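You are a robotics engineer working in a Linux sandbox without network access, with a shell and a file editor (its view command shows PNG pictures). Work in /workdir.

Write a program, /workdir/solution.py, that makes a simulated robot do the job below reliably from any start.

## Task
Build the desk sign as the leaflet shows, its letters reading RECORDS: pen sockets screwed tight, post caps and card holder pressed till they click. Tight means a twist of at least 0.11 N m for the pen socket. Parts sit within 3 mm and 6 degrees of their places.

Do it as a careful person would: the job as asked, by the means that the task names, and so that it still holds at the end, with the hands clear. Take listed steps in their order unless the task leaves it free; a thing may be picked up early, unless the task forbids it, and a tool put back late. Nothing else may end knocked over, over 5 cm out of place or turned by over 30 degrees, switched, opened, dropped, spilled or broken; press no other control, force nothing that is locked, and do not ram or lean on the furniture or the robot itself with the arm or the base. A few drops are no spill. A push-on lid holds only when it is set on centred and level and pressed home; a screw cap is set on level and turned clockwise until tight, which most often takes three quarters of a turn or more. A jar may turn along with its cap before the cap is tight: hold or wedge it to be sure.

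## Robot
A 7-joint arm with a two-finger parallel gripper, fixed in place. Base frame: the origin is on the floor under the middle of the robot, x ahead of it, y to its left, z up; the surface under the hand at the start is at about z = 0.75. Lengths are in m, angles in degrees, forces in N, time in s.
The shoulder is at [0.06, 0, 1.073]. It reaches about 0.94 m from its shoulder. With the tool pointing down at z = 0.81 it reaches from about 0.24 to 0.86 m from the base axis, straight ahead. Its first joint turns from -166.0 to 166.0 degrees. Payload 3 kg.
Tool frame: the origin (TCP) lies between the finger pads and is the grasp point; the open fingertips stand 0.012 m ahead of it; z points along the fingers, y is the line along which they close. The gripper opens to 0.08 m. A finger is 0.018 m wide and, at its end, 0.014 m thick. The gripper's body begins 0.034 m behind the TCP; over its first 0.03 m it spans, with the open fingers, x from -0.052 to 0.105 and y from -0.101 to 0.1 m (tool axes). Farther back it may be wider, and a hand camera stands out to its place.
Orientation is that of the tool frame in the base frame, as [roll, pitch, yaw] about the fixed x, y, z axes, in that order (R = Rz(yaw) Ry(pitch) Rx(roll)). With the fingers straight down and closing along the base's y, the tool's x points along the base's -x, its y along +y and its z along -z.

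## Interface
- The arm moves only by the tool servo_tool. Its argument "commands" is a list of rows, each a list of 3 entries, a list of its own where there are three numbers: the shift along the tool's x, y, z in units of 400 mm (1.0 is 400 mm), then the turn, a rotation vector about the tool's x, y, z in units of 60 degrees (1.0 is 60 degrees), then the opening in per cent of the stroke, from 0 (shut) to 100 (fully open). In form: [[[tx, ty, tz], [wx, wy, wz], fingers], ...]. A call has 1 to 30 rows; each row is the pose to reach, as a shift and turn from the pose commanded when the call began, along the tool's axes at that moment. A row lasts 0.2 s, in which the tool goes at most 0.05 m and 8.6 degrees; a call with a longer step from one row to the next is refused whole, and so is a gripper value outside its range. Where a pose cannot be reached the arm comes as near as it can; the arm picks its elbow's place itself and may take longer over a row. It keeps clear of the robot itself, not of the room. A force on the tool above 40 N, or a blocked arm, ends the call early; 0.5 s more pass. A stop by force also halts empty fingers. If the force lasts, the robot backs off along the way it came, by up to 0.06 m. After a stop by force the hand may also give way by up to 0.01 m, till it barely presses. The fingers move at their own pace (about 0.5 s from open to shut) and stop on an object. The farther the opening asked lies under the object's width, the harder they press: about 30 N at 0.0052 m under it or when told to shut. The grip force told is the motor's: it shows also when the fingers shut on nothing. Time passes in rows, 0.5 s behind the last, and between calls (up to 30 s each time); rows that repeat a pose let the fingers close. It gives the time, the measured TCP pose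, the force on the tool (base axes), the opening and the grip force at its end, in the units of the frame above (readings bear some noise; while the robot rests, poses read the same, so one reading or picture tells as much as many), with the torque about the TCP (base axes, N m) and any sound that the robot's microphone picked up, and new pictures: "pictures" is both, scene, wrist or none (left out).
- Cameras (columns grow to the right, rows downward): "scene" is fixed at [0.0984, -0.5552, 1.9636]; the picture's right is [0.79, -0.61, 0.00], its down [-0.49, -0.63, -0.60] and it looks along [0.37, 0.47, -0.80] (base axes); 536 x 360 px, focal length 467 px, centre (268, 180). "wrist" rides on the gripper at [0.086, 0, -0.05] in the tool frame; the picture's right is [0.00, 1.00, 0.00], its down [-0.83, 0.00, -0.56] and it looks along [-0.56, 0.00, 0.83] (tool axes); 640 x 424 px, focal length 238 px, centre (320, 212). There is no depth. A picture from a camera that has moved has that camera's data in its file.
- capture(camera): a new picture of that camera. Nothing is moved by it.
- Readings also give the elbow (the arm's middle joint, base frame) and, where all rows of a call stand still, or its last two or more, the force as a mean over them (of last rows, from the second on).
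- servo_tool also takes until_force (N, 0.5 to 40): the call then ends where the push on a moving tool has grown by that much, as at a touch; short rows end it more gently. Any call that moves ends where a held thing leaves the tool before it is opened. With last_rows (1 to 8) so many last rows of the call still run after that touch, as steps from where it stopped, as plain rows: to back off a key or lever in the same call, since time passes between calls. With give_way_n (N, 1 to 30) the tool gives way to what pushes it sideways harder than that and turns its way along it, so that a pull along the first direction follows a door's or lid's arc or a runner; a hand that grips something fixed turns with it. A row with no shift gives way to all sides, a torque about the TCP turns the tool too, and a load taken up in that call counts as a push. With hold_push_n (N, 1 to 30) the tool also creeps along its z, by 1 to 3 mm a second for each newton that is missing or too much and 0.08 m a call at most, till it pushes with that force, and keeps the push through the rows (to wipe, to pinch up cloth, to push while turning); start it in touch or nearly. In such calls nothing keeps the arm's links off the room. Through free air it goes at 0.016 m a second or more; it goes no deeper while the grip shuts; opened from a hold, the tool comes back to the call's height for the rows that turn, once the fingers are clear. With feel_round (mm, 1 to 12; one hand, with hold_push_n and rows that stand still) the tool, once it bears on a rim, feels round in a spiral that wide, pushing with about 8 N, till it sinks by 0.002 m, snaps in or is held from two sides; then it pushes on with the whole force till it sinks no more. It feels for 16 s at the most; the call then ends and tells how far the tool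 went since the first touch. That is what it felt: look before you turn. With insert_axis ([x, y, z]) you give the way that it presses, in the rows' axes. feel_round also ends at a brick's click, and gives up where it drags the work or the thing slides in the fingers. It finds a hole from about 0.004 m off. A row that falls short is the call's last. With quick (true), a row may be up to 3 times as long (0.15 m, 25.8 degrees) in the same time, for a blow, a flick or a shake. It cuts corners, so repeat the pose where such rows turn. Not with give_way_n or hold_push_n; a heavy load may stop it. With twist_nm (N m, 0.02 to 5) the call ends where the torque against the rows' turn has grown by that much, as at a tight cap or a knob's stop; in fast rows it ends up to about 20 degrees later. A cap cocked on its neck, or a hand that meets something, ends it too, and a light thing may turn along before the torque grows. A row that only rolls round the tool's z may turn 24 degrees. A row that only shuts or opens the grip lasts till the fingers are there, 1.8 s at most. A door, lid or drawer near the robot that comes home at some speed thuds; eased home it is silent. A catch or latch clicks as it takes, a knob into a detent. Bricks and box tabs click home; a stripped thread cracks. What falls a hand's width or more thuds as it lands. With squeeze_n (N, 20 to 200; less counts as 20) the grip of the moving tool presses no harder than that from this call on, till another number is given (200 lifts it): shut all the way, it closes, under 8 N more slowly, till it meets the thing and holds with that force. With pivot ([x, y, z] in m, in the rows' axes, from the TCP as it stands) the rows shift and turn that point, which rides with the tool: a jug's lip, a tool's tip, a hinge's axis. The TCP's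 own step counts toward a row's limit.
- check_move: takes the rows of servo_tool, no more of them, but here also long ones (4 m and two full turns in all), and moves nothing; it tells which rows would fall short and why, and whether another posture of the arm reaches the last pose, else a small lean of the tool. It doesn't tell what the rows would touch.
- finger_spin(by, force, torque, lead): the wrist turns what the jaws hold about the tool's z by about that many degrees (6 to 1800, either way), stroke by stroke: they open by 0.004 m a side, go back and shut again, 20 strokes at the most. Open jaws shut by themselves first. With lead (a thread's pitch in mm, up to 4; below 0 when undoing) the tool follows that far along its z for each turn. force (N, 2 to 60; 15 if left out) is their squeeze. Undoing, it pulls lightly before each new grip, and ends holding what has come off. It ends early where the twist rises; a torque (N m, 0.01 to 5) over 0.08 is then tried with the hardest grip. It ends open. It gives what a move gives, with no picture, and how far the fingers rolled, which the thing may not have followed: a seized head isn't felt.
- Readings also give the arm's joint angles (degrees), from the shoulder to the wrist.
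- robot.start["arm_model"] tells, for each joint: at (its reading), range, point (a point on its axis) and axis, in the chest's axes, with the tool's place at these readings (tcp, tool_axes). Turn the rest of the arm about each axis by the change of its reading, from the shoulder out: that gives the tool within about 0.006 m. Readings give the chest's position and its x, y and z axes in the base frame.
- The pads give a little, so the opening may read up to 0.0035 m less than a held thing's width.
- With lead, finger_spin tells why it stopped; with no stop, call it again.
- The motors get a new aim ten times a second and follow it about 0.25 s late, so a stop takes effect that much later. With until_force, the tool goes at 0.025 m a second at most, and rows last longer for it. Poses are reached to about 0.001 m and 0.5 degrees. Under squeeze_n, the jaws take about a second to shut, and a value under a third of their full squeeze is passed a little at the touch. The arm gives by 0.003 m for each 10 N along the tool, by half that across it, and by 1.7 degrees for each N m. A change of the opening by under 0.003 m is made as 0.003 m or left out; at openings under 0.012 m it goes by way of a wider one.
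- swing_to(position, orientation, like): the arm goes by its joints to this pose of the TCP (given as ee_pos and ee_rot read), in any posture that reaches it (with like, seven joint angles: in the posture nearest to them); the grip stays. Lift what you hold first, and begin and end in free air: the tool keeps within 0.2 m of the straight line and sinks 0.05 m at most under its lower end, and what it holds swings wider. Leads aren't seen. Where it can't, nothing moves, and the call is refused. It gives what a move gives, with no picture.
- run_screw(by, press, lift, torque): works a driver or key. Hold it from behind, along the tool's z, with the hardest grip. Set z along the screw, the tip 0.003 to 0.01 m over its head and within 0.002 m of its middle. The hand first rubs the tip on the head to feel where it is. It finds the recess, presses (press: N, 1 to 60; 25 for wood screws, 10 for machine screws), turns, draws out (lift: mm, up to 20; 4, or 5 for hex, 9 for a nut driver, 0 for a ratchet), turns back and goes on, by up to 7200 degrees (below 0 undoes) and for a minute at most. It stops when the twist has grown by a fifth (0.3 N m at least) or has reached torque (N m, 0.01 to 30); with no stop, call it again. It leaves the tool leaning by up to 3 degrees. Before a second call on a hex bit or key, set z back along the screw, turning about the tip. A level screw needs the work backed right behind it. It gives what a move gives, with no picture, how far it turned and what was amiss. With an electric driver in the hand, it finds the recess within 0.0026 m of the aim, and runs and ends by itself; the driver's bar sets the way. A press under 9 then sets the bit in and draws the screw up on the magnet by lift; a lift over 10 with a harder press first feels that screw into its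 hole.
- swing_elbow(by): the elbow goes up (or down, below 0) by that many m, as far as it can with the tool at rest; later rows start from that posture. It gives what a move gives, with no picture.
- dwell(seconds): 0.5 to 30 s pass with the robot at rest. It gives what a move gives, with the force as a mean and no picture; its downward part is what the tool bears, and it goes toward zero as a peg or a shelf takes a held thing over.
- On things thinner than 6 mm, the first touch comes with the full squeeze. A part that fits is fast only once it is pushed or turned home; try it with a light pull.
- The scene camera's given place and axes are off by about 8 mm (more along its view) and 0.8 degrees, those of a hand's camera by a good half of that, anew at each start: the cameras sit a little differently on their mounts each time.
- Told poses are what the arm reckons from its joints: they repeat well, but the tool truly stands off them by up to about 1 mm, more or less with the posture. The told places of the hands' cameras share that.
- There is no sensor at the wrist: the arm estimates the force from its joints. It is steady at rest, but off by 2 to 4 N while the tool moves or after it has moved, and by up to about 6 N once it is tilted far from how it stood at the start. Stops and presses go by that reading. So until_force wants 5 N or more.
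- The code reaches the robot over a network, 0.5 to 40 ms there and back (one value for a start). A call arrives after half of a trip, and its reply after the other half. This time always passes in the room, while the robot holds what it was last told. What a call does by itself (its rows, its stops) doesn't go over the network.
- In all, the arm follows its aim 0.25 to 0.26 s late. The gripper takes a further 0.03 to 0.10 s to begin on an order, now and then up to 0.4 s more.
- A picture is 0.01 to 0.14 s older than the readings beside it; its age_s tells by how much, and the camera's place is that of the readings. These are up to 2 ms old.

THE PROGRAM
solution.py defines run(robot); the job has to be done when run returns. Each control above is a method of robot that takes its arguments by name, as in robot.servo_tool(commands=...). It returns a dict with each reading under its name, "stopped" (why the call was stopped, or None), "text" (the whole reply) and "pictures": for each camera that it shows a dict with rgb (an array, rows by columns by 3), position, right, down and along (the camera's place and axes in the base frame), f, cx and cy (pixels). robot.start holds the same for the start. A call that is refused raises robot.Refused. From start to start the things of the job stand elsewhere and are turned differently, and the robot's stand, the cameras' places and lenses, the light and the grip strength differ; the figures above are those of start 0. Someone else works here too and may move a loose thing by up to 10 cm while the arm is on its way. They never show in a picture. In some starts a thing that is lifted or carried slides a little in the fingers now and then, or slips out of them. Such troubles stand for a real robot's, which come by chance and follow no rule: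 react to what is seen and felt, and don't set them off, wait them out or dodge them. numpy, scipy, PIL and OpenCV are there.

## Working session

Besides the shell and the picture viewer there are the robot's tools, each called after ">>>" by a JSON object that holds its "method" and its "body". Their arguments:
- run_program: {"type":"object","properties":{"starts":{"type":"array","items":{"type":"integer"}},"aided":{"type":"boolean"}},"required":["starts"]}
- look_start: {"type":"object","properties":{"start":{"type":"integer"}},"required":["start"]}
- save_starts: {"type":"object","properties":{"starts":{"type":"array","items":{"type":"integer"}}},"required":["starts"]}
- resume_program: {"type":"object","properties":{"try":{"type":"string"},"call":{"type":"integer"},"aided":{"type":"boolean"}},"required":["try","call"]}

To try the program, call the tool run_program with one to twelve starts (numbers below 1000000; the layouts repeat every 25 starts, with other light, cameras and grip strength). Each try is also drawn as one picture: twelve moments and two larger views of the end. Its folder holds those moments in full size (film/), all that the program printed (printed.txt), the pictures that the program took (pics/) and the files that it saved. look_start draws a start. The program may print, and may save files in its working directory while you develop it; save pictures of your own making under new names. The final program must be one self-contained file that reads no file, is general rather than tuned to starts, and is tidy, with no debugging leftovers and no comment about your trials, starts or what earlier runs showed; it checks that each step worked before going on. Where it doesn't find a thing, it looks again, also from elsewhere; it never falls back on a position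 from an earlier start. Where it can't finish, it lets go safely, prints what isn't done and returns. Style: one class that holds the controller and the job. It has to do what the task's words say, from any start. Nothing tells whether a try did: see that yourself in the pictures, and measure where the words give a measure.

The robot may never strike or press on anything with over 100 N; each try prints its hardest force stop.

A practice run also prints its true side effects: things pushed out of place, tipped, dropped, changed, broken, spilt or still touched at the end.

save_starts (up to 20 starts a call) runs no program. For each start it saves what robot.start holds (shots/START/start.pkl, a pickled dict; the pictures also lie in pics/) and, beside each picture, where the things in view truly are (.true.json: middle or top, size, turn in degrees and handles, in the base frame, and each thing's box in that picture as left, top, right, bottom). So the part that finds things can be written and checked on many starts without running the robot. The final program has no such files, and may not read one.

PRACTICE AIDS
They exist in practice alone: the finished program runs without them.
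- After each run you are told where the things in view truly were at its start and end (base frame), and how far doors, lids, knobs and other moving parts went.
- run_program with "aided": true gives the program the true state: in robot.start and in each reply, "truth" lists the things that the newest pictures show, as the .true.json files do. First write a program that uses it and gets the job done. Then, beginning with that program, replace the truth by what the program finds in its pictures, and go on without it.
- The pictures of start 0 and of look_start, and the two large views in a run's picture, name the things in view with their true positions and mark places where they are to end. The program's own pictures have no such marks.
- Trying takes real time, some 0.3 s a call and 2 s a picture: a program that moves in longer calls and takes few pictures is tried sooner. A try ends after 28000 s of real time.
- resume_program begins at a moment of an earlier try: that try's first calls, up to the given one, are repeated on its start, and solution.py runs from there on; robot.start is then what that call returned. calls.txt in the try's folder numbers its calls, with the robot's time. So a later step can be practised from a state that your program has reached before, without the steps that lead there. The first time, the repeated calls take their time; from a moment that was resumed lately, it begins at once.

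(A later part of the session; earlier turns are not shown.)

View /workdir/v/a.png

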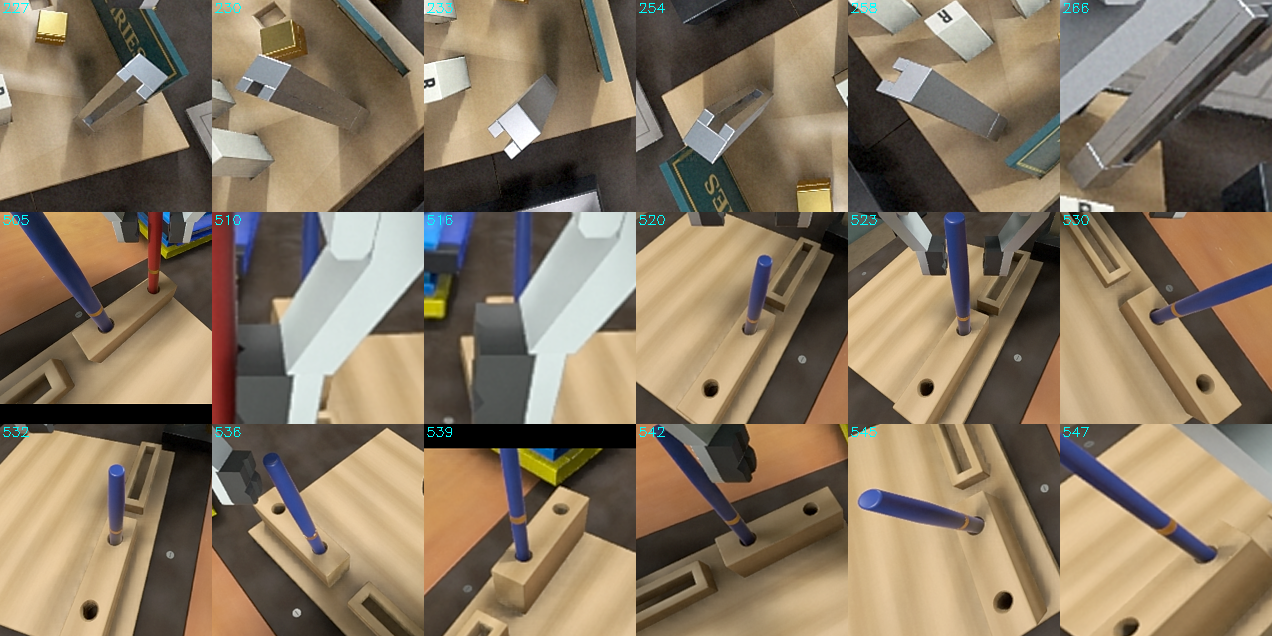

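```bash
cd /workdir; wc -l src/*.py; cat src/a_geom.py src/b_shapes.py src/c_parts.py
```

```text
    93 src/a_geom.py
   151 src/b_shapes.py
   119 src/c_parts.py
   213 src/d_vision.py
   127 src/e_arm.py
   149 src/f_find.py
   122 src/g_read.py
   157 src/g_take.py
   216 src/h_motion.py
   206 src/i_look.py
   514 src/j_job.py
  2067 total
"""Builds the desk sign with one arm and the camera on its hand.

Every part is found by fitting its outline to wrist pictures, taken by a grip that is
checked against a model of the desk, stood up first if it lies, and set into the plinth.
Lengths are in m and angles in degrees; poses are 4 x 4 matrices in the base frame.
"""
import itertools

import cv2
import numpy as np
from scipy.optimize import linear_sum_assignment
from scipy.spatial.transform import Rotation

MM = 0.001
UP = np.array([0.0, 0.0, 1.0])


class Record:
    """Named values that belong together."""

    def __init__(self, **values):
        vars(self).update(values)


# ---------------------------------------------------------------- poses

def pose(p=(0, 0, 0), R=None):
    T = np.eye(4)
    T[:3, 3] = p
    if R is not None:
        T[:3, :3] = R
    return T


def turn(axis, angle):
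    """The pose that turns by angle about 'x', 'y' or 'z'."""
    i, j = {'x': (1, 2), 'y': (2, 0), 'z': (0, 1)}[axis]
    T = np.eye(4)
    T[i, i] = T[j, j] = np.cos(np.radians(angle))
    T[j, i] = np.sin(np.radians(angle))
    T[i, j] = -T[j, i]
    return T


def at(x=0.0, y=0.0, z=0.0, yaw=0.0):
    """A level pose, its place given in mm."""
    return pose(np.array([x, y, z]) * MM) @ turn('z', yaw)


def inverse(T):
    return pose(-T[:3, :3].T @ T[:3, 3], T[:3, :3].T)


def place(T, points):
    return np.asarray(points) @ T[:3, :3].T + T[:3, 3]


def shifted(T, by):
    """A pose, or a stack of poses, moved by a vector."""
    return T + (pose(by) - np.eye(4))


def nudged(T, twist, centre):
    """T after a shift twist[:3] and a turn twist[3:] (radians) about centre."""
    R = Rotation.from_rotvec(twist[3:]).as_matrix()
    return pose(centre + twist[:3] - R @ centre, R) @ T


def turn_between(A, B):
    """The rotation vector (base axes, degrees) that takes the axes of A to those of B."""
    return Rotation.from_matrix(B[:3, :3] @ A[:3, :3].T).as_rotvec(degrees=True)


def heading(v):
    return np.degrees(np.arctan2(v[1], v[0]))


def wrap(angle):
    return (angle + 180.0) % 360.0 - 180.0


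def norm(v):
    return np.linalg.norm(v, axis=-1)


def unit(v):
    return v / np.maximum(norm(v), 1e-12)[..., None]


def hand(p, yaw, tilt=0.0):
    """Fingers down with the camera looking along yaw; tilt swings the fingers that way."""
    return pose(p) @ turn('z', yaw) @ turn('y', 180.0 - tilt)


# ---------------------------------------------------------------- shapes
# A shape is a set of edge points (for pictures) and of boxes (for hiding and for clearance).
# An edge row holds: point, direction, the two faces' normals, the least and the most of those
# faces that look at the camera while the edge shows, and the side on which it is brighter.

SHARP, OUTLINE, HOLLOW = (1, 2), (1, 1), (2, 2)


def edge_rows(a, b, first, second, rule, bright=(0, 0, 0), step=2.0):
    a, b = np.array(a, float), np.array(b, float)
    length = norm(b - a)
    step = step if length < 4.5 else min(step, length / 10)
    count = max(1, int((length - 1.0) / step))
    share = 0.5 + (np.arange(count) - (count - 1) / 2) * step / length
    rest = np.r_[(b - a) / length, first, second, rule, bright]
    return np.c_[(a + share[:, None] * (b - a)) * MM, np.tile(rest, (count, 1))]


def sides(outline):
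    """For an anticlockwise outline: each side's ends, its normal and that of the side before."""
    outline = np.array(outline, float)
    run = unit(np.roll(outline, -1, 0) - outline)
    out = np.c_[run[:, 1], -run[:, 0], np.zeros(len(run))]
    return zip(outline, np.roll(outline, -1, 0), out, np.roll(out, 1, 0))


def rectangle(w, d, x=0.0, y=0.0):
    return [(x + i * w / 2, y + j * d / 2) for i, j in ((-1, -1), (1, -1), (1, 1), (-1, 1))]


def circle(d, x=0.0, y=0.0):
    a = np.arange(32) * np.pi / 16
    return np.c_[x + d / 2 * np.cos(a), y + d / 2 * np.sin(a)]


def prism(outline, low, high, step=2.0):
    upright = OUTLINE if len(outline) > 16 else SHARP
    return np.vstack([rows for a, b, out, before in sides(outline) for rows in (
        edge_rows([*a, high], [*b, high], out, UP, SHARP, step=step),
        edge_rows([*a, low], [*b, low], out, -UP, SHARP, step=step),
        edge_rows([*a, low], [*a, high], out, before, upright, step=step))])


def barrel(lower, upper, low, high):
    """The outline of a round stretch that goes from the lower diameter to the upper."""
    return np.vstack([edge_rows([*a * lower, low], [*a * upper, high], out, before, OUTLINE, step=3)
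                      for a, _, out, before in sides(circle(1))])


def mouth(outline, z, facing=UP):
    """The rim of a hole."""
    return np.vstack([edge_rows([*a, z], [*b, z], facing, facing, HOLLOW)
                      for a, b, _, _ in sides(outline)])


def recess(outline, floor, rim):
    """The border of a recess's pale floor, as it shows from steeply enough above."""
    rows = []
    for a, b, out, _ in sides(outline):
        slope = (rim - floor) / np.ptp(np.array(outline) @ out[:2])
        rows += [edge_rows([*a, floor], [*b, floor], -out, UP + slope * out, HOLLOW, -out, 2.5),
                 edge_rows([*a, rim], [*b, rim], -out, UP - slope * out, OUTLINE, -out, 2.5)]
    return np.vstack(rows)


def moved_edges(T, rows):
    rows = rows.copy()
    rows[:, :3] = place(T, rows[:, :3])
    for k in (3, 6, 9, 14):
        rows[:, k:k + 3] = rows[:, k:k + 3] @ T[:3, :3].T
    return rows


def box(x, y, z, frame=np.eye(4)):
    """A box between the given bounds (mm): its pose, with the half sizes in the last row."""
    bounds = np.array([x, y, z], float) * MM
    B = frame @ pose(bounds.mean(1))
    B[3, :3] = np.ptp(bounds, axis=1) / 2
    return B[None]


def block(w, d, low, high, frame=np.eye(4)):
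    return box((-w / 2, w / 2), (-d / 2, d / 2), (low, high), frame)


def drum(d, low, high, frame=np.eye(4)):
    return np.vstack([block(0.94 * d, 0.46 * d, low, high, frame @ turn('z', a))
                      for a in (0, 45, 90, 135)])


def moved_boxes(T, boxes):
    """The boxes as they stand for a pose T, or for each of a stack of poses."""
    out = T[..., None, :, :3] @ boxes[..., :3, :]
    out[..., :3, 3] += T[..., None, :3, 3]
    out[..., 3, :] = boxes[..., 3, :]
    return out


def corners(boxes):
    signs = np.array(list(itertools.product((-1, 1), repeat=3)))
    offsets = np.einsum('bij,bkj->bki', boxes[:, :3, :3], signs * boxes[:, None, 3, :3])
    return (boxes[:, None, :3, 3] + offsets).reshape(-1, 3)


def hidden(eye, points, boxes, grow=0.0):
    """Which points some box hides from the eye."""
    if not len(boxes) or not len(points):
        return np.zeros(len(points), bool)
    middle = points.mean(0)
    sight = middle - eye
    rel = boxes[:, :3, 3] - eye
    off = rel - np.clip(rel @ sight / (sight @ sight), 0, 1)[:, None] * sight
    boxes = boxes[norm(off) < norm(boxes[:, 3, :3]) + norm(points - middle).max() + abs(grow)]
    R, half = boxes[:, :3, :3], boxes[:, None, 3, :3] + grow
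    start = np.einsum('bi,bij->bj', eye - boxes[:, :3, 3], R)[:, None]
    run = (points - eye) @ R + 1e-12
    a, b = (-half - start) / run, (half - start) / run
    enter, leave = np.minimum(a, b).max(-1), np.maximum(a, b).min(-1)
    return ((enter < leave) & (enter < 1) & (leave > 0)).any(0)


def box_gaps(A, B):
    """How far apart two equally long lists of boxes are at least, pair by pair."""
    a, b = A[:, :3, :3].swapaxes(1, 2), B[:, :3, :3].swapaxes(1, 2)
    across = np.cross(a[:, :, None], b[:, None]).reshape(-1, 9, 3)
    across = np.where(norm(across)[..., None] > 1e-3, unit(across), a[:, :1])
    axes = np.concatenate([a, b, across], 1)
    apart = np.abs(axes @ (B[:, :3, 3] - A[:, :3, 3])[..., None])
    for S in (A, B):
        apart = apart - np.abs(axes @ S[:, :3, :3]) @ S[:, 3, :3, None]
    return apart[..., 0].max(1)


def point_gaps(points, boxes):
    """The distance from each point to each box."""
    local = np.tensordot(points, boxes[:, :3, :3], (-1, 1))
    local = local - np.einsum('bi,bij->bj', boxes[:, :3, 3], boxes[:, :3, :3])
    return norm(np.maximum(np.abs(local) - boxes[:, 3, :3], 0))


def clearance(movers, boxes, enough):
    """For each set of moving boxes, its least gap to the fixed boxes, up to enough."""
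    gaps = np.full(len(movers), float(enough))
    rough = point_gaps(movers[..., :3, 3], boxes) - norm(movers[..., 3, :3])[..., None]
    which, own, other = np.nonzero(rough < enough)
    for k in range(0, len(which), 20000):
        some = slice(k, k + 20000)
        np.minimum.at(gaps, which[some], box_gaps(movers[which[some], own[some]], boxes[other[some]]))
    return gaps


# ---------------------------------------------------------------- the things
# Sizes are in mm. A thing's frame has its origin under its middle, z up and y to its back.

DESK = 0.75
NO_BOXES = np.zeros((0, 4, 4))
SAME = np.eye(4)[None]


def make_shape(edges, boxes, hides_itself=False, round=False, **more):
    boxes = np.vstack(boxes)
    ends = corners(boxes)
    return Record(edges=np.vstack(edges), boxes=boxes, hides_itself=hides_itself, round=round,
                  centre=(ends.min(0) + ends.max(0)) / 2, size=np.ptp(ends, axis=0), **more)


PLINTH_TOP, TRAY_TOP = 24, 14
SLOTS = [(40 * k, -60) for k in range(-3, 4)]
STUDS = [(76, -6), (130, -6)]
POST_HOLES = [(-89.5, 58), (89.5, 58)]
POT_SEAT, HOLDER_SEAT, INKPOT_SEAT = (-126, -6), (-51, -6), (20, -6)

PLINTH = make_shape(
    [recess(rectangle(27, 17, *slot), 14, 22) for slot in SLOTS]
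    + [recess(rectangle(19.4, 19.4, *hole), 8, 22) for hole in POST_HOLES]
    + [recess(outline, 16, 22) for outline in (
        circle(37, *POT_SEAT), rectangle(51, 31.2, *HOLDER_SEAT), rectangle(32, 25.1, *INKPOT_SEAT))]
    + [moved_edges(at(*stud), prism(circle(6.2), PLINTH_TOP, 32.3)[::2]) for stud in STUDS],
    [block(320, 160, 0, PLINTH_TOP)] + [block(6, 6, 0, 33, at(*stud)) for stud in STUDS])

LETTER_TRAY = make_shape([prism(rectangle(260, 240), 0, TRAY_TOP, 4)], [block(260, 240, 0, TRAY_TOP)])
FITTINGS_TRAY = make_shape(
    [LETTER_TRAY.edges, prism(rectangle(109, 29, -65, 85), TRAY_TOP, 32, 4),
     prism(rectangle(109, 29, 70, 85), TRAY_TOP, 50, 4)],
    [LETTER_TRAY.boxes, block(110, 30, 0, 32, at(-65, 85)), block(110, 30, 0, 50, at(70, 85))], True)

SLOPE = turn('x', 52.5)
LEAFLET = make_shape(
    [moved_edges(SLOPE, edge_rows([*a, 4], [*b, 4], UP, UP, HOLLOW, -out, 4))
     for a, b, out, _ in sides(rectangle(425, 320, 0, 162))],
    [box((-214, 214), (0, 335), (-200, 5), SLOPE)])

# Seen from the plinth: the desk, and the room that the hand leaves to what else stands on it.
SURROUNDINGS = np.vstack([
    box((-1500, 1500), (-500, 900), (-100, 0)), box((0, 400), (0, 470), (0, 100), at(494, -55, 0, -5)),
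    box((-900, -520), (150, 420), (0, 90)), box((-900, 900), (360, 900), (0, 330))])


def spins(step):
    return np.array([turn('z', angle) for angle in range(0, 360, step)])


def with_flip(poses, height):
    """The poses, and the same with the part end over end."""
    return np.vstack([poses, poses @ at(z=height) @ turn('x', 180)])


def jaw_faces(width, breadth, low, high, heights, frame=np.eye(4), cost=0.0):
    """Two faces to grip, width apart along the frame's y; the heights are where on them."""
    return Record(width=width * MM, breadth=breadth, low=low, high=high, heights=heights, frame=frame, cost=cost)


def make_part(name, count, colour, edges, boxes, twins, faces, ways=SAME, hides_itself=False, **more):
    """Twins are the turns that leave a part the same; ways are those that only keep its outline."""
    more = {'fill': 0.75, 'squeeze': 200, 'bother': 6, 'wobble': 0.01, 'labels': ' ', 'prints': [], 'tells': [], **more}
    return make_shape(edges, boxes, hides_itself, len(twins) > 4, name=name, count=count, colour=colour,
                      twins=twins, ways=ways, faces=faces, cache={}, **more)


ACROSS = turn('z', 90)
HOLDER_SECTION = [(-15, 0), (15, 0), (15, 34), (7, 34), (7, 12), (-7, 12), (-7, 34), (-15, 34)]

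SOCKET = make_part(
    'pen socket', 2, 'brass', [prism(circle(22), 0, 48)], [drum(22, 0, 48)], spins(15),
    [jaw_faces(22, 8, 0, 48, (8, 16, 24, 32, 40)),
     jaw_faces(48, 16, -8, 8, (0,), at(z=24) @ turn('x', 90), 1.5)], with_flip(SAME, 48))
POST = make_part(
    'post', 2, 'steel', [prism(rectangle(18, 18), 0, 88, 3)], [block(18, 18, 0, 88)], SAME,
    [jaw_faces(18, 18, 0, 88, (10, 27, 44, 61, 78), frame, cost) for frame, cost in ((np.eye(4), 0), (ACROSS, 0.3))],
    with_flip(spins(90), 88), fill=0.2)
PLATE = make_part(
    'name plate', 1, 'teal', [prism(rectangle(172, 5), 0, 60, 4)], [block(172, 5, 0, 60)], spins(180),
    [jaw_faces(5, 130, 0, 60, (10, 30, 48), at(-21))], with_flip(SAME, 60), fill=0.4, bother=np.inf)
CAP = make_part(
    'post cap', 2, 'brass', [prism(rectangle(25, 25), 0, 14)], [block(25, 25, 0, 14)], spins(90),
    [jaw_faces(25, 25, 0, 14, (7,))], with_flip(SAME, 14))
HOLDER = make_part(
    'card holder', 1, 'grey', [moved_edges(ACROSS @ turn('x', 90), prism(HOLDER_SECTION, -25, 25))],
    [block(50, 30, 0, 12), box((-25, 25), (-15, -7), (0, 34)), box((-25, 25), (7, 15), (0, 34))], spins(180),
    [jaw_faces(30, 50, 0, 34, (10, 17, 24)), jaw_faces(50, 30, 0, 34, (10, 17), ACROSS, 2.0)],
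    hides_itself=True)
INKPOT = make_part(
    'inkpot', 1, 'violet', [prism(rectangle(29, 22.3), 0, 37), prism(circle(21), 37, 53.5)],
    [block(30, 23, 0, 38), drum(21, 38, 54)], spins(180),
    [jaw_faces(23, 28, 0, 37, (12, 20, 28)), jaw_faces(30, 21, 0, 37, (12, 20, 28), ACROSS, 0.3)],
    hides_itself=True, fill=0.3)
POT = make_part(
    'clip pot', 1, 'orange', [prism(circle(35.7), 0, 34)], [drum(36, 0, 34)], spins(15),
    [jaw_faces(36, 8, 0, 34, (10, 17, 24))], with_flip(SAME, 34))
PACK = make_part(
    'card pack', 1, 'mint', [prism(rectangle(88, 12), 0, 52, 3)], [block(88, 12, 0, 52)], spins(180),
    [jaw_faces(12, 88, 0, 52, (10, 26, 42)), jaw_faces(52, 12, -44, 44, (-32, 0, 32), at(z=26) @ turn('y', 90) @ ACROSS, 3.0)],
    with_flip(SAME, 52), squeeze=20, bother=20)
LETTER = make_part(
    'letter', 7, 'ivory', [prism(rectangle(25.8, 15.8), 0, 44)], [block(26, 16, 0, 44)], SAME,
    [jaw_faces(16, 26, 0, 44, (7, 14, 22, 30, 37)), jaw_faces(26, 16, 0, 44, (7, 14, 22, 30, 37), ACROSS, 0.3)],
    with_flip(spins(180), 44))
RED_PEN, BLUE_PEN = (make_part(
    f'{colour} pen', 1, colour, [barrel(10, 10, 16, 100), barrel(10, 7.4, 100, 131), mouth(circle(7), 131.5)],
    [drum(10, 0, 132)], spins(15), [jaw_faces(10, 8, 0, 132, (66, 92, 112))], with_flip(SAME, 132),
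    bother=np.inf, wobble=3)
    for colour in ('red', 'blue'))
PARTS = [PLATE, PACK, RED_PEN, BLUE_PEN, POST, INKPOT, POT, SOCKET, CAP, HOLDER, LETTER]

# Where the trays have seats for parts: the tray, the part and its pose in the tray.
BERTHS = ([(0, LETTER, at(x, -85, 8)) for x in (-90, -30, 30, 90)] + [(0, LETTER, at(x, -20, 8)) for x in (-60, 0, 60)]
          + [(0, POST, at(x, 48, 8)) for x in (-95, -40)]
          + [(0, PLATE, at(0, 100, 8)), (1, PACK, at(-65, 85, 18))]
          + [(1, pen, at(x, 85, 18)) for x in (39, 99) for pen in (RED_PEN, BLUE_PEN)])
```

```bash
cd /workdir; cat src/d_vision.py src/e_arm.py
```

```text
# ---------------------------------------------------------------- pictures

# How far a fit may go from where it starts: shifts (mm) and turns (degrees), by x, y and z.
FREE, FLAT = (5, 5, 5, 10, 10, 10), (5, 5, 0.01, 0.01, 0.01, 10)


def make_view(picture, tool=None, gap=0.0):
    """A picture, as brightness and two hues, with its camera's told pose; the hand's goes by the tool's."""
    axes = np.array([picture['right'], picture['down'], picture['along']]).T
    told = pose(picture['position'], Rotation.from_matrix(axes).as_matrix()) if tool is None else tool @ CAMERA
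    rgb = cv2.GaussianBlur(picture['rgb'].astype(np.float32), (0, 0), 0.7)
    hues = -np.diff(np.log(rgb + 20), axis=2)
    fingers = NO_BOXES if tool is None else moved_boxes(tool, finger_boxes(gap))
    return Record(rgb=picture['rgb'], image=np.dstack([1.7 * rgb.mean(2), 90 * hues]), told=told, T=told, tool=tool,
                  f=picture['f'], centre=np.array([picture['cx'], picture['cy']]) - 0.5, fingers=fingers,
                  gains=np.ones(3), maps={})


def project(view, points):
    """Pixels of the points; those behind the camera land far outside the picture."""
    c = (points - view.T[:3, 3]) @ view.T[:3, :3]
    return np.where(c[..., 2:] > 0.01, c[..., :2] / np.maximum(c[..., 2:], 0.01) * view.f + view.centre, -999)


def in_frame(view, pixels, border=3):
    h, w = view.image.shape[:2]
    return ((pixels > border) & (pixels < np.array([w, h]) - 1 - border)).all(-1)


def sample(image, pixels):
    """The image at a two-dimensional array of pixels."""
    return cv2.remap(image, pixels.astype(np.float32), None, cv2.INTER_LINEAR)


def in_sight(view, points, blockers):
    eye = view.T[:3, 3]
    return (in_frame(view, project(view, points)) & ~hidden(eye, points, view.fingers, 0.5 * MM)
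            & ~hidden(eye, points, blockers, -0.5 * MM))


def edges_in_view(shape, T, view, blockers, most=None):
    """The shape's edge points that show, with their pixels and normals in the picture.

    Bright is the side of the normal on which an edge is brighter, where that is known, and
    inward the side on which the shape lies, where the edge is part of its outline.
    """
    rows = shape.edges
    sight = place(inverse(T), view.T[:3, 3]) - rows[:, :3]
    facing = ((rows[:, 6:9] * sight).sum(1) > 0).astype(int) + ((rows[:, 9:12] * sight).sum(1) > 0)
    keep = np.flatnonzero((facing >= rows[:, 12]) & (facing <= rows[:, 13]))
    if most and len(keep) > most:
        keep = keep[np.linspace(0, len(keep) - 1, most).astype(int)]
    X, whole = place(T, rows[keep, :3]), len(keep)
    shows = in_sight(view, X, blockers)
    if shape.hides_itself:
        shows &= ~hidden(view.T[:3, 3], X, moved_boxes(T, shape.boxes), -0.7 * MM)
    rows, facing, X = rows[keep[shows]], facing[keep[shows]], X[shows]
    steps = np.array([0 * X, rows[:, 3:6], rows[:, 14:17], -rows[:, 6:9] - rows[:, 9:12]])
    pixels, along, bright, inward = project(view, X + MM * steps @ T[:3, :3].T)
    normal = unit(along - pixels)[:, ::-1] * [-1, 1]
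    bright, inward = (np.sign(((side - pixels) * normal).sum(1)) for side in (bright, inward))
    return Record(X=X, pixels=pixels, normal=normal, bright=bright, inward=inward * (facing == 1),
                  share=len(X) / max(whole, 1))


def seek_edges(view, edges, reach):
    """For each point, how far along its normal the picture has an edge, and how clear it is."""
    steps = np.arange(-reach - 2, reach + 3)
    line = edges.pixels[:, None] + steps[:, None] * edges.normal[:, None]
    aside = edges.normal[:, None, ::-1] * [1, -1]
    before, on, after = (sample(view.image, line + k * aside) for k in (-1, 0, 1))
    profile = (before + on + after) / 3
    across, along = (profile[:, 2:] - profile[:, :-2]) / 2, (after - before)[:, 2:-2] / 2
    strength = norm(across) * (across[..., 0] * edges.bright[:, None] >= 0)
    left, mid, right = strength[:, :-2], strength[:, 1:-1], strength[:, 2:]
    square = np.maximum(mid ** 2 - 3 * norm(along) ** 2, 0)
    clear = square / (square + 4.0 ** 2) * (mid >= left) * (mid > right)
    best = (clear * mid ** 0.25 * np.exp(-0.5 * (steps[2:-2] / reach) ** 2)).argmax(1)
    left, mid, right, clear = (a[np.arange(len(best)), best] for a in (left, mid, right, clear))
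    offset = best - reach + np.clip(0.5 * (right - left) / np.maximum(2 * mid - left - right, 1e-6), -1, 1)
    return offset, clear


def edge_equations(shape, T, view, blockers, reach):
    """Misfits (pixels) of the shape's edges, how each grows as its point moves, and weights."""
    edges = edges_in_view(shape, T, view, blockers, 400)
    if not len(edges.X):
        return edges.X, edges.X, np.zeros(0), np.zeros(0)
    offset, clear = seek_edges(view, edges, reach)
    c = place(inverse(view.T), edges.X)
    rate = view.f / c[:, 2:] * np.c_[edges.normal, -(edges.normal * c[:, :2]).sum(1) / c[:, 2]]
    return edges.X, rate @ view.T[:3, :3].T, offset, clear / (1 + (offset / (0.35 * reach)) ** 2)


def fit(shape, T, views, blockers, leeway, reaches=(4, 3, 3, 2, 2, 2), axes=np.eye(3), barred=np.zeros(3)):
    """Moves the pose T, but not along barred, till the shape's edges lie on those of the pictures.

    Gives the pose, and the share of the edge points that found their edge.
    """
    hold = np.kron(np.eye(2), axes) / (np.array(leeway) * np.repeat([MM, np.radians(1)], 3))
    hold = np.c_[hold, np.r_[0, 0, 0, 1e4 * shape.round * T[:3, 2]], np.r_[1e6 * barred, 0, 0, 0]]
    hold, gone, match = hold @ hold.T, np.zeros(6), 0.0
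    for reach in reaches:
        centre = place(T, shape.centre)
        found = [edge_equations(shape, T, view, blockers, reach) for view in views]
        if sum(len(X) for X, _, _, _ in found) < 8:
            return T, 0.0
        X, rate, offset, weight = (np.concatenate(part) for part in zip(*found))
        J = np.c_[rate, np.cross(X - centre, rate)]
        twist = np.linalg.solve(J.T * weight @ J + hold, J.T @ (weight * offset) - hold @ gone)
        T, gone, match = nudged(T, twist, centre), gone + twist, np.mean(np.minimum(1.5 * weight, 1))
    return T, match


def sighted(shape, T, view, blockers, doubt, turning, axes=np.eye(3)):
    """The pose T as one picture corrects it, and the share of the edges that match.

    A picture tells well in which direction a thing is, but not how far. That is settled by how
    much T is in doubt along each of the axes (mm).
    """
    sight = (place(T, shape.centre) - view.T[:3, 3]) @ axes
    return fit(shape, T, [view], blockers, (4, 4, 4, *turning), (5, 4, 3, 2, 2), axes, axes @ unit(sight / np.square(doubt)))


def fit_mount(shape, T, views):
    """Fits the camera's true place on the hand to the open fingers and to a shape on the desk, and that shape's pose."""
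    in_hand = [Record(**{**vars(view), 'T': CAMERA, 'fingers': NO_BOXES}) for view in views]
    fingers = best_start(OPEN_FINGERS, SAME, in_hand, NO_BOXES, grid(15, 1, range(-15, 16)), 50)[0]
    mount, freedom = inverse(fingers @ CAMERA) @ CAMERA, np.eye(12)[:, [0, 1, 5, 6, 7, 8, 9, 10, 11]]
    for view in views:
        view.T = view.told @ mount
    T = best_start(shape, [T], views[:1], NO_BOXES, grid(20, 1), 200)[0]
    for reach in (8, 7, 6, 5, 4, 4, 3, 3, 2, 2, 2, 2):
        H, g = np.diag(np.tile(np.repeat([10 * MM, np.radians(1.0)], 3) ** -2.0, 2)), np.zeros(12)
        for what, where, view in [(shape, T, view) for view in views] + [(OPEN_FINGERS, SAME[0], view) for view in in_hand]:
            view.T = (view.told if what is shape else CAMERA) @ mount
            X, rate, offset, weight = edge_equations(what, where, view, NO_BOXES, reach)
            own, moves = rate @ view.T[:3, :3], rate * (what is shape)
            J = np.c_[moves, np.cross(X - T[:3, 3], moves), -own, -np.cross(place(inverse(view.T), X), own)]
            H, g = H + J.T * weight @ J, g + J.T @ (weight * offset)
        twist = freedom @ np.linalg.solve(freedom.T @ H @ freedom, freedom.T @ g)
        T, mount = nudged(T, twist[:6], T[:3, 3]), mount @ nudged(np.eye(4), twist[6:], np.zeros(3))
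    for view in views:
        view.T = view.told @ mount
    return T, mount


def ramp(x, low, high):
    return np.clip((x - low) / (high - low), 0, 1)


WOOD = np.array([170.0, 138.0, 94.0])   # the colours are scaled so that the trays have this one
PAINTS = {                              # of log(red / green), log(green / blue) and brightness
    'brass': lambda a, b, y: ramp(b - 1.5 * a, 0.22, 0.42) * ramp(b, 0.35, 0.55) * ramp(a, -0.1, -0.02),
    'orange': lambda a, b, y: ramp(a, 0.52, 0.68) * ramp(b / np.maximum(a, 0.1), 0.4, 0.55),
    'red': lambda a, b, y: ramp(a - b, 0.2, 0.5) * ramp(b, -0.15, -0.03),
    'violet': lambda a, b, y: ramp(a - 2 * b, 0.15, 0.45) * ramp(a + 0.1 * b, 0.02, 0.12) * ramp(b, 0.12, 0),
    'blue': lambda a, b, y: ramp(b, -0.15, -0.35) * ramp(a, 0.25, 0.1),
    'teal': lambda a, b, y: ramp(a, -0.08, -0.22) * ramp(b, -0.3, -0.15),
    'mint': lambda a, b, y: ramp(b - a, 0.15, 0.25) * ramp(a, 0.02, -0.05) * ramp(b, 0.04, 0.12),
    'ivory': lambda a, b, y: ramp(a + b, 0.45, 0.3) * ramp(b, -0.06, 0.03) * ramp(a, -0.12, -0.05) * ramp(y, 55, 85),
    'grey': lambda a, b, y: ramp(a + b, 0.35, 0.18) * ramp(a + b, -0.45, -0.3) * ramp(y, 40, 65),
    'steel': lambda a, b, y: ramp(a + b, 0.45, 0.25) * ramp(a + b, -0.5, -0.3) * ramp(y, 50, 80)}


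def paint(view, colour):
    """At each pixel, how like the colour it is, from 0 to 255."""
    if colour not in view.maps:
        rgb = cv2.GaussianBlur(view.rgb.astype(np.float32), (0, 0), 0.8) * view.gains.astype(np.float32)
        a, b = -np.diff(np.log(rgb + 8), axis=2).transpose(2, 0, 1)
        like = (255 * PAINTS[colour](a, b, rgb.mean(2))).astype(np.uint8)
        view.maps[colour] = cv2.morphologyEx(like, cv2.MORPH_CLOSE, np.ones((5, 5), np.uint8))
    return view.maps[colour]


def edge_field(view):
    """At each pixel, how clear an edge is and its doubled angle, as a vector."""
    if 'edges' not in view.maps:
        gx, gy = (cv2.Sobel(view.image, -1, 1 - k, k, scale=1 / 8) for k in (0, 1))
        xx, yy, xy = (cv2.GaussianBlur((a * b).sum(-1), (0, 0), 0.8) for a, b in ((gx, gx), (gy, gy), (gx, gy)))
        field = np.dstack([xx - yy, 2 * xy]) / (xx + yy + 7.0 ** 2)[..., None]
        view.maps['edges'] = cv2.GaussianBlur(field, (0, 0), 0.8)
    return view.maps['edges']


def votes(shape, T, views, blockers, shifts, most=70):
    """For each shift of T, how well the shape's edges and its colour meet those of the pictures."""
    total, count = np.zeros(len(shifts)), 0.2 * most
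    for view in views:
        edges = edges_in_view(shape, T, view, blockers, most)
        if len(edges.X):
            c = np.float32(place(inverse(view.T), edges.X)) + np.float32(shifts @ view.T[:3, :3])[:, None]
            pixels, (u, v) = c[..., :2] / c[..., 2:] * view.f + view.centre, edges.normal.T
            total += sample(edge_field(view), pixels).reshape(len(shifts), -1) @ np.c_[u * u - v * v, 2 * u * v].ravel()
            count += len(edges.X)
            if hasattr(shape, 'colour'):
                like, step = paint(view, shape.colour), 2.5 * edges.normal
                total += (sample(like, pixels + step) / 255 - sample(like, pixels - step) / 255) @ edges.inward
    return total / count


def grid(half, step, heights=(0,)):
    """Shifts up to half (mm) either way, at some heights."""
    line = np.arange(-int(half / step), int(half / step) + 1) * step
    return np.array(list(itertools.product(line, line, heights))) * MM


def best_start(shape, poses, views, blockers, shifts, most=70):
    """The one of the poses, shifted, that the pictures vote for, and its vote."""
    tallies = np.array([votes(shape, T, views, blockers, shifts, most) for T in poses])
    k, j = np.unravel_index(tallies.argmax(), tallies.shape)
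    return shifted(poses[k], shifts[j]), tallies[k, j]

# ---------------------------------------------------------------- the arm

CAMERA = pose((0.086, 0, -0.05)) @ turn('y', -34.2) @ turn('z', 90)     # on the hand, as told
FINGERTIP, WIDE = 12 * MM, 80 * MM
HAND_BODY = np.vstack([
    box((-22, 22), (-102, 102), (-50, -34)), box((-27, 27), (-102, 102), (-70, -50)),
    box((-33, 33), (-102, 102), (-105, -70)), box((-45, 45), (-92, 92), (-155, -100)),
    box((-53, -20), (-32, 32), (-85, -43)), box((25, 85), (-9, 9), (-92, -58)), box((-17, 17), (-12, 12), (-28, 1), CAMERA)])
SHUT_FINGERS = np.vstack([box((-wide, wide), (0, side * thick), z) for side in (-1, 1)
                          for wide, thick, z in ((9.5, 14.7, (-9, 12.3)), (11, 21, (-21, -9)), (11, 27, (-40, -21)))])
FACING = np.array([1.0, 0.0, 0.0])
OPEN_FINGERS = make_shape(      # their lines that face the camera, by y and z, and the side that is paler
    [edge_rows([9, side * y0, z0], [9, side * y1, z1], FACING, FACING, HOLLOW, (0, side * paler, 0), 1.5)
     for side in (-1, 1) for y0, z0, y1, z1, paler in (
         (49.3, -5, 49.3, 9, 1), (54.4, -5, 54.4, 9, -1), (40.5, 9.7, 54, 9.7, 0), (47.4, -5.9, 40, -12.3, 1), (56.3, -6, 65, -19.5, -1))],
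    [block(18, 108, -20, 10)])


def finger_boxes(gap):
    """The fingers at an opening, or at each of a list of openings."""
    boxes = np.tile(SHUT_FINGERS, np.shape(gap) + (1, 1, 1))
    boxes[..., 1, 3] += np.multiply.outer(gap, np.sign(SHUT_FINGERS[:, 1, 3])) / 2
    return boxes


def arm_model(start):
    """The joints' axes and the tool's pose at the start readings, in the base frame."""
    model = start['arm_model']
    chest = pose(start['chest position'], Rotation.from_matrix(np.array(start['chest axes']).T).as_matrix())
    tool = pose(model['tcp'], Rotation.from_matrix(np.array(model['tool_axes']).T).as_matrix())
    axes = unit(np.array(model['axis'])) @ chest[:3, :3].T
    return Record(axes=axes, points=place(chest, model['point']), tool=chest @ tool,
                  skews=np.cross(axes[:, None], -np.eye(3)),
                  angles=np.array(model['at']), limits=np.array(model['range']).T)


def forward(arm, q):
    """For a stack of joint angles: the tool's poses, the joints' axes and points on them."""
    R, p = np.tile(np.eye(3), (len(q), 1, 1)), np.zeros((len(q), 3))
    axes, points = [], []
    for angle, axis, K, point in zip(np.radians(q - arm.angles).T, arm.axes, arm.skews, arm.points):
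        axes.append(R @ axis)
        points.append(R @ point + p)
        R = R @ (np.eye(3) + np.sin(angle)[:, None, None] * K + (1 - np.cos(angle))[:, None, None] * (K @ K))
        p = points[-1] - R @ point
    T = np.tile(np.eye(4), (len(q), 1, 1))
    T[:, :3, :3], T[:, :3, 3] = R, p
    return T @ arm.tool, np.stack(axes, 1), np.stack(points, 1)


def follow(arm, q, paths):
    """The joint angles along paths (step, path, 4, 4) with the least joint motion, and the miss."""
    q, trail, miss = np.array(q, float), [], 0.0
    for goals in paths:
        for _ in range(3):
            T, axes, points = forward(arm, q)
            error = np.c_[goals[:, :3, 3] - T[:, :3, 3],
                          0.5 * np.cross(T[:, :3, :3], goals[:, :3, :3], axis=1).sum(2)]
            J = np.concatenate([np.cross(axes, T[:, None, :3, 3] - points), axes], 2)
            step = (J @ np.linalg.solve(J.swapaxes(1, 2) @ J + 1e-4 * np.eye(6), error[..., None]))[..., 0]
            q = q + np.clip(np.degrees(step), -25, 25)
        trail.append(q)
        miss = np.maximum(miss, norm(error))
    return np.array(trail), miss


def joint_room(arm, q):
    """How many degrees the joints are from their ends, and elbow and wrist from being straight."""
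    room = np.minimum(q - arm.limits[0], arm.limits[1] - q).min(-1)
    return np.minimum(room, np.minimum(q[..., 3] - 30, q[..., 5] - 6))


def arm_clearance(arm, q, boxes):
    """The least gap of the forearm and wrist, taken as balls, to the boxes."""
    T, axes, points = forward(arm, q)
    elbow, wrist, along, side = points[:, 3], points[:, 4], axes[:, 4], axes[:, 5]
    housing = [T[:, :3, 3] - back * T[:, :3, 2] for back in (0.16, 0.19, 0.22, 0.245)]
    balls = [(elbow, 0.10), (wrist - 0.33 * along, 0.08), (wrist - 0.25 * along, 0.07), (wrist, 0.058),
             ((wrist + housing[1]) / 2, 0.06)] + [(centre, 0.052) for centre in housing]
    balls += [(wrist + 0.072 * side - back * along, 0.058) for back in (0, 0.06, 0.12, 0.18)]
    centres, radii = zip(*balls)
    return (point_gaps(np.stack(centres, 1), boxes).min(2) - radii).min(1)


def yaw_and_lean(T):
    """A hand pose as the yaw of the upright hand and the turn that then leans it."""
    axis = np.cross(-UP, T[:3, 2])
    lean = unit(axis) * np.arctan2(norm(axis), -T[2, 2])
    yaw = heading(-Rotation.from_rotvec(-lean).apply(T[:3, 0]))
    return yaw, turn('z', -yaw)[:3, :3] @ lean


def blend(A, B, shares, long_way=False):
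    """Poses between two poses of the hand: straight in place, even in yaw and in lean."""
    (yaw_a, lean_a), (yaw_b, lean_b) = yaw_and_lean(A), yaw_and_lean(B)
    swing = wrap(yaw_b - yaw_a)
    swing -= long_way * np.copysign(360, swing)
    shares = np.asarray(shares, float)[:, None]
    R = (Rotation.from_rotvec((yaw_a + shares * swing) * UP, degrees=True)
         * Rotation.from_rotvec(lean_a + shares * (lean_b - lean_a)) * Rotation.from_rotvec([0, np.pi, 0]))
    out = np.tile(np.eye(4), (len(shares), 1, 1))
    out[:, :3, :3], out[:, :3, 3] = R.as_matrix(), A[:3, 3] + shares * (B[:3, 3] - A[:3, 3])
    return out


def waypoints(A, B, long_way=False, stride=0.035, swing=7.0):
    """The poses from A (left out) to B, at most stride and swing apart."""
    rough = blend(A, B, np.linspace(0, 1, 9), long_way)
    angle = 8 * max(norm(turn_between(a, b)) for a, b in zip(rough, rough[1:]))
    count = max(1, int(np.ceil(max(norm(B[:3, 3] - A[:3, 3]) / stride, angle / swing))))
    return blend(A, B, np.arange(1, count + 1) / count, long_way)


def postures(arm, tools):
    """Joint angles for each tool pose with the elbow up, and how much room the joints have."""
    paths, seeds = [], []
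    for T in tools:
        bearing = heading(T[:3, 3] - arm.points[0])
        yaw = bearing + np.clip(wrap(yaw_and_lean(T)[0] - bearing - 45), -160, 160) + 45
        seeds.append([bearing, 25, 0, 120, 0, 35, bearing - yaw])
        paths.append(blend(hand(T[:3, 3], yaw), T, [0, 0, 0.2, 0.4, 0.6, 0.8, 1, 1]))
    paths = np.array(paths).swapaxes(0, 1)
    q = follow(arm, seeds, paths[:-1])[0][-1]
    trail, miss = follow(arm, q, paths[-1:])
    return trail[-1], np.where(miss < 0.002, joint_room(arm, trail[-1]), -99)
```

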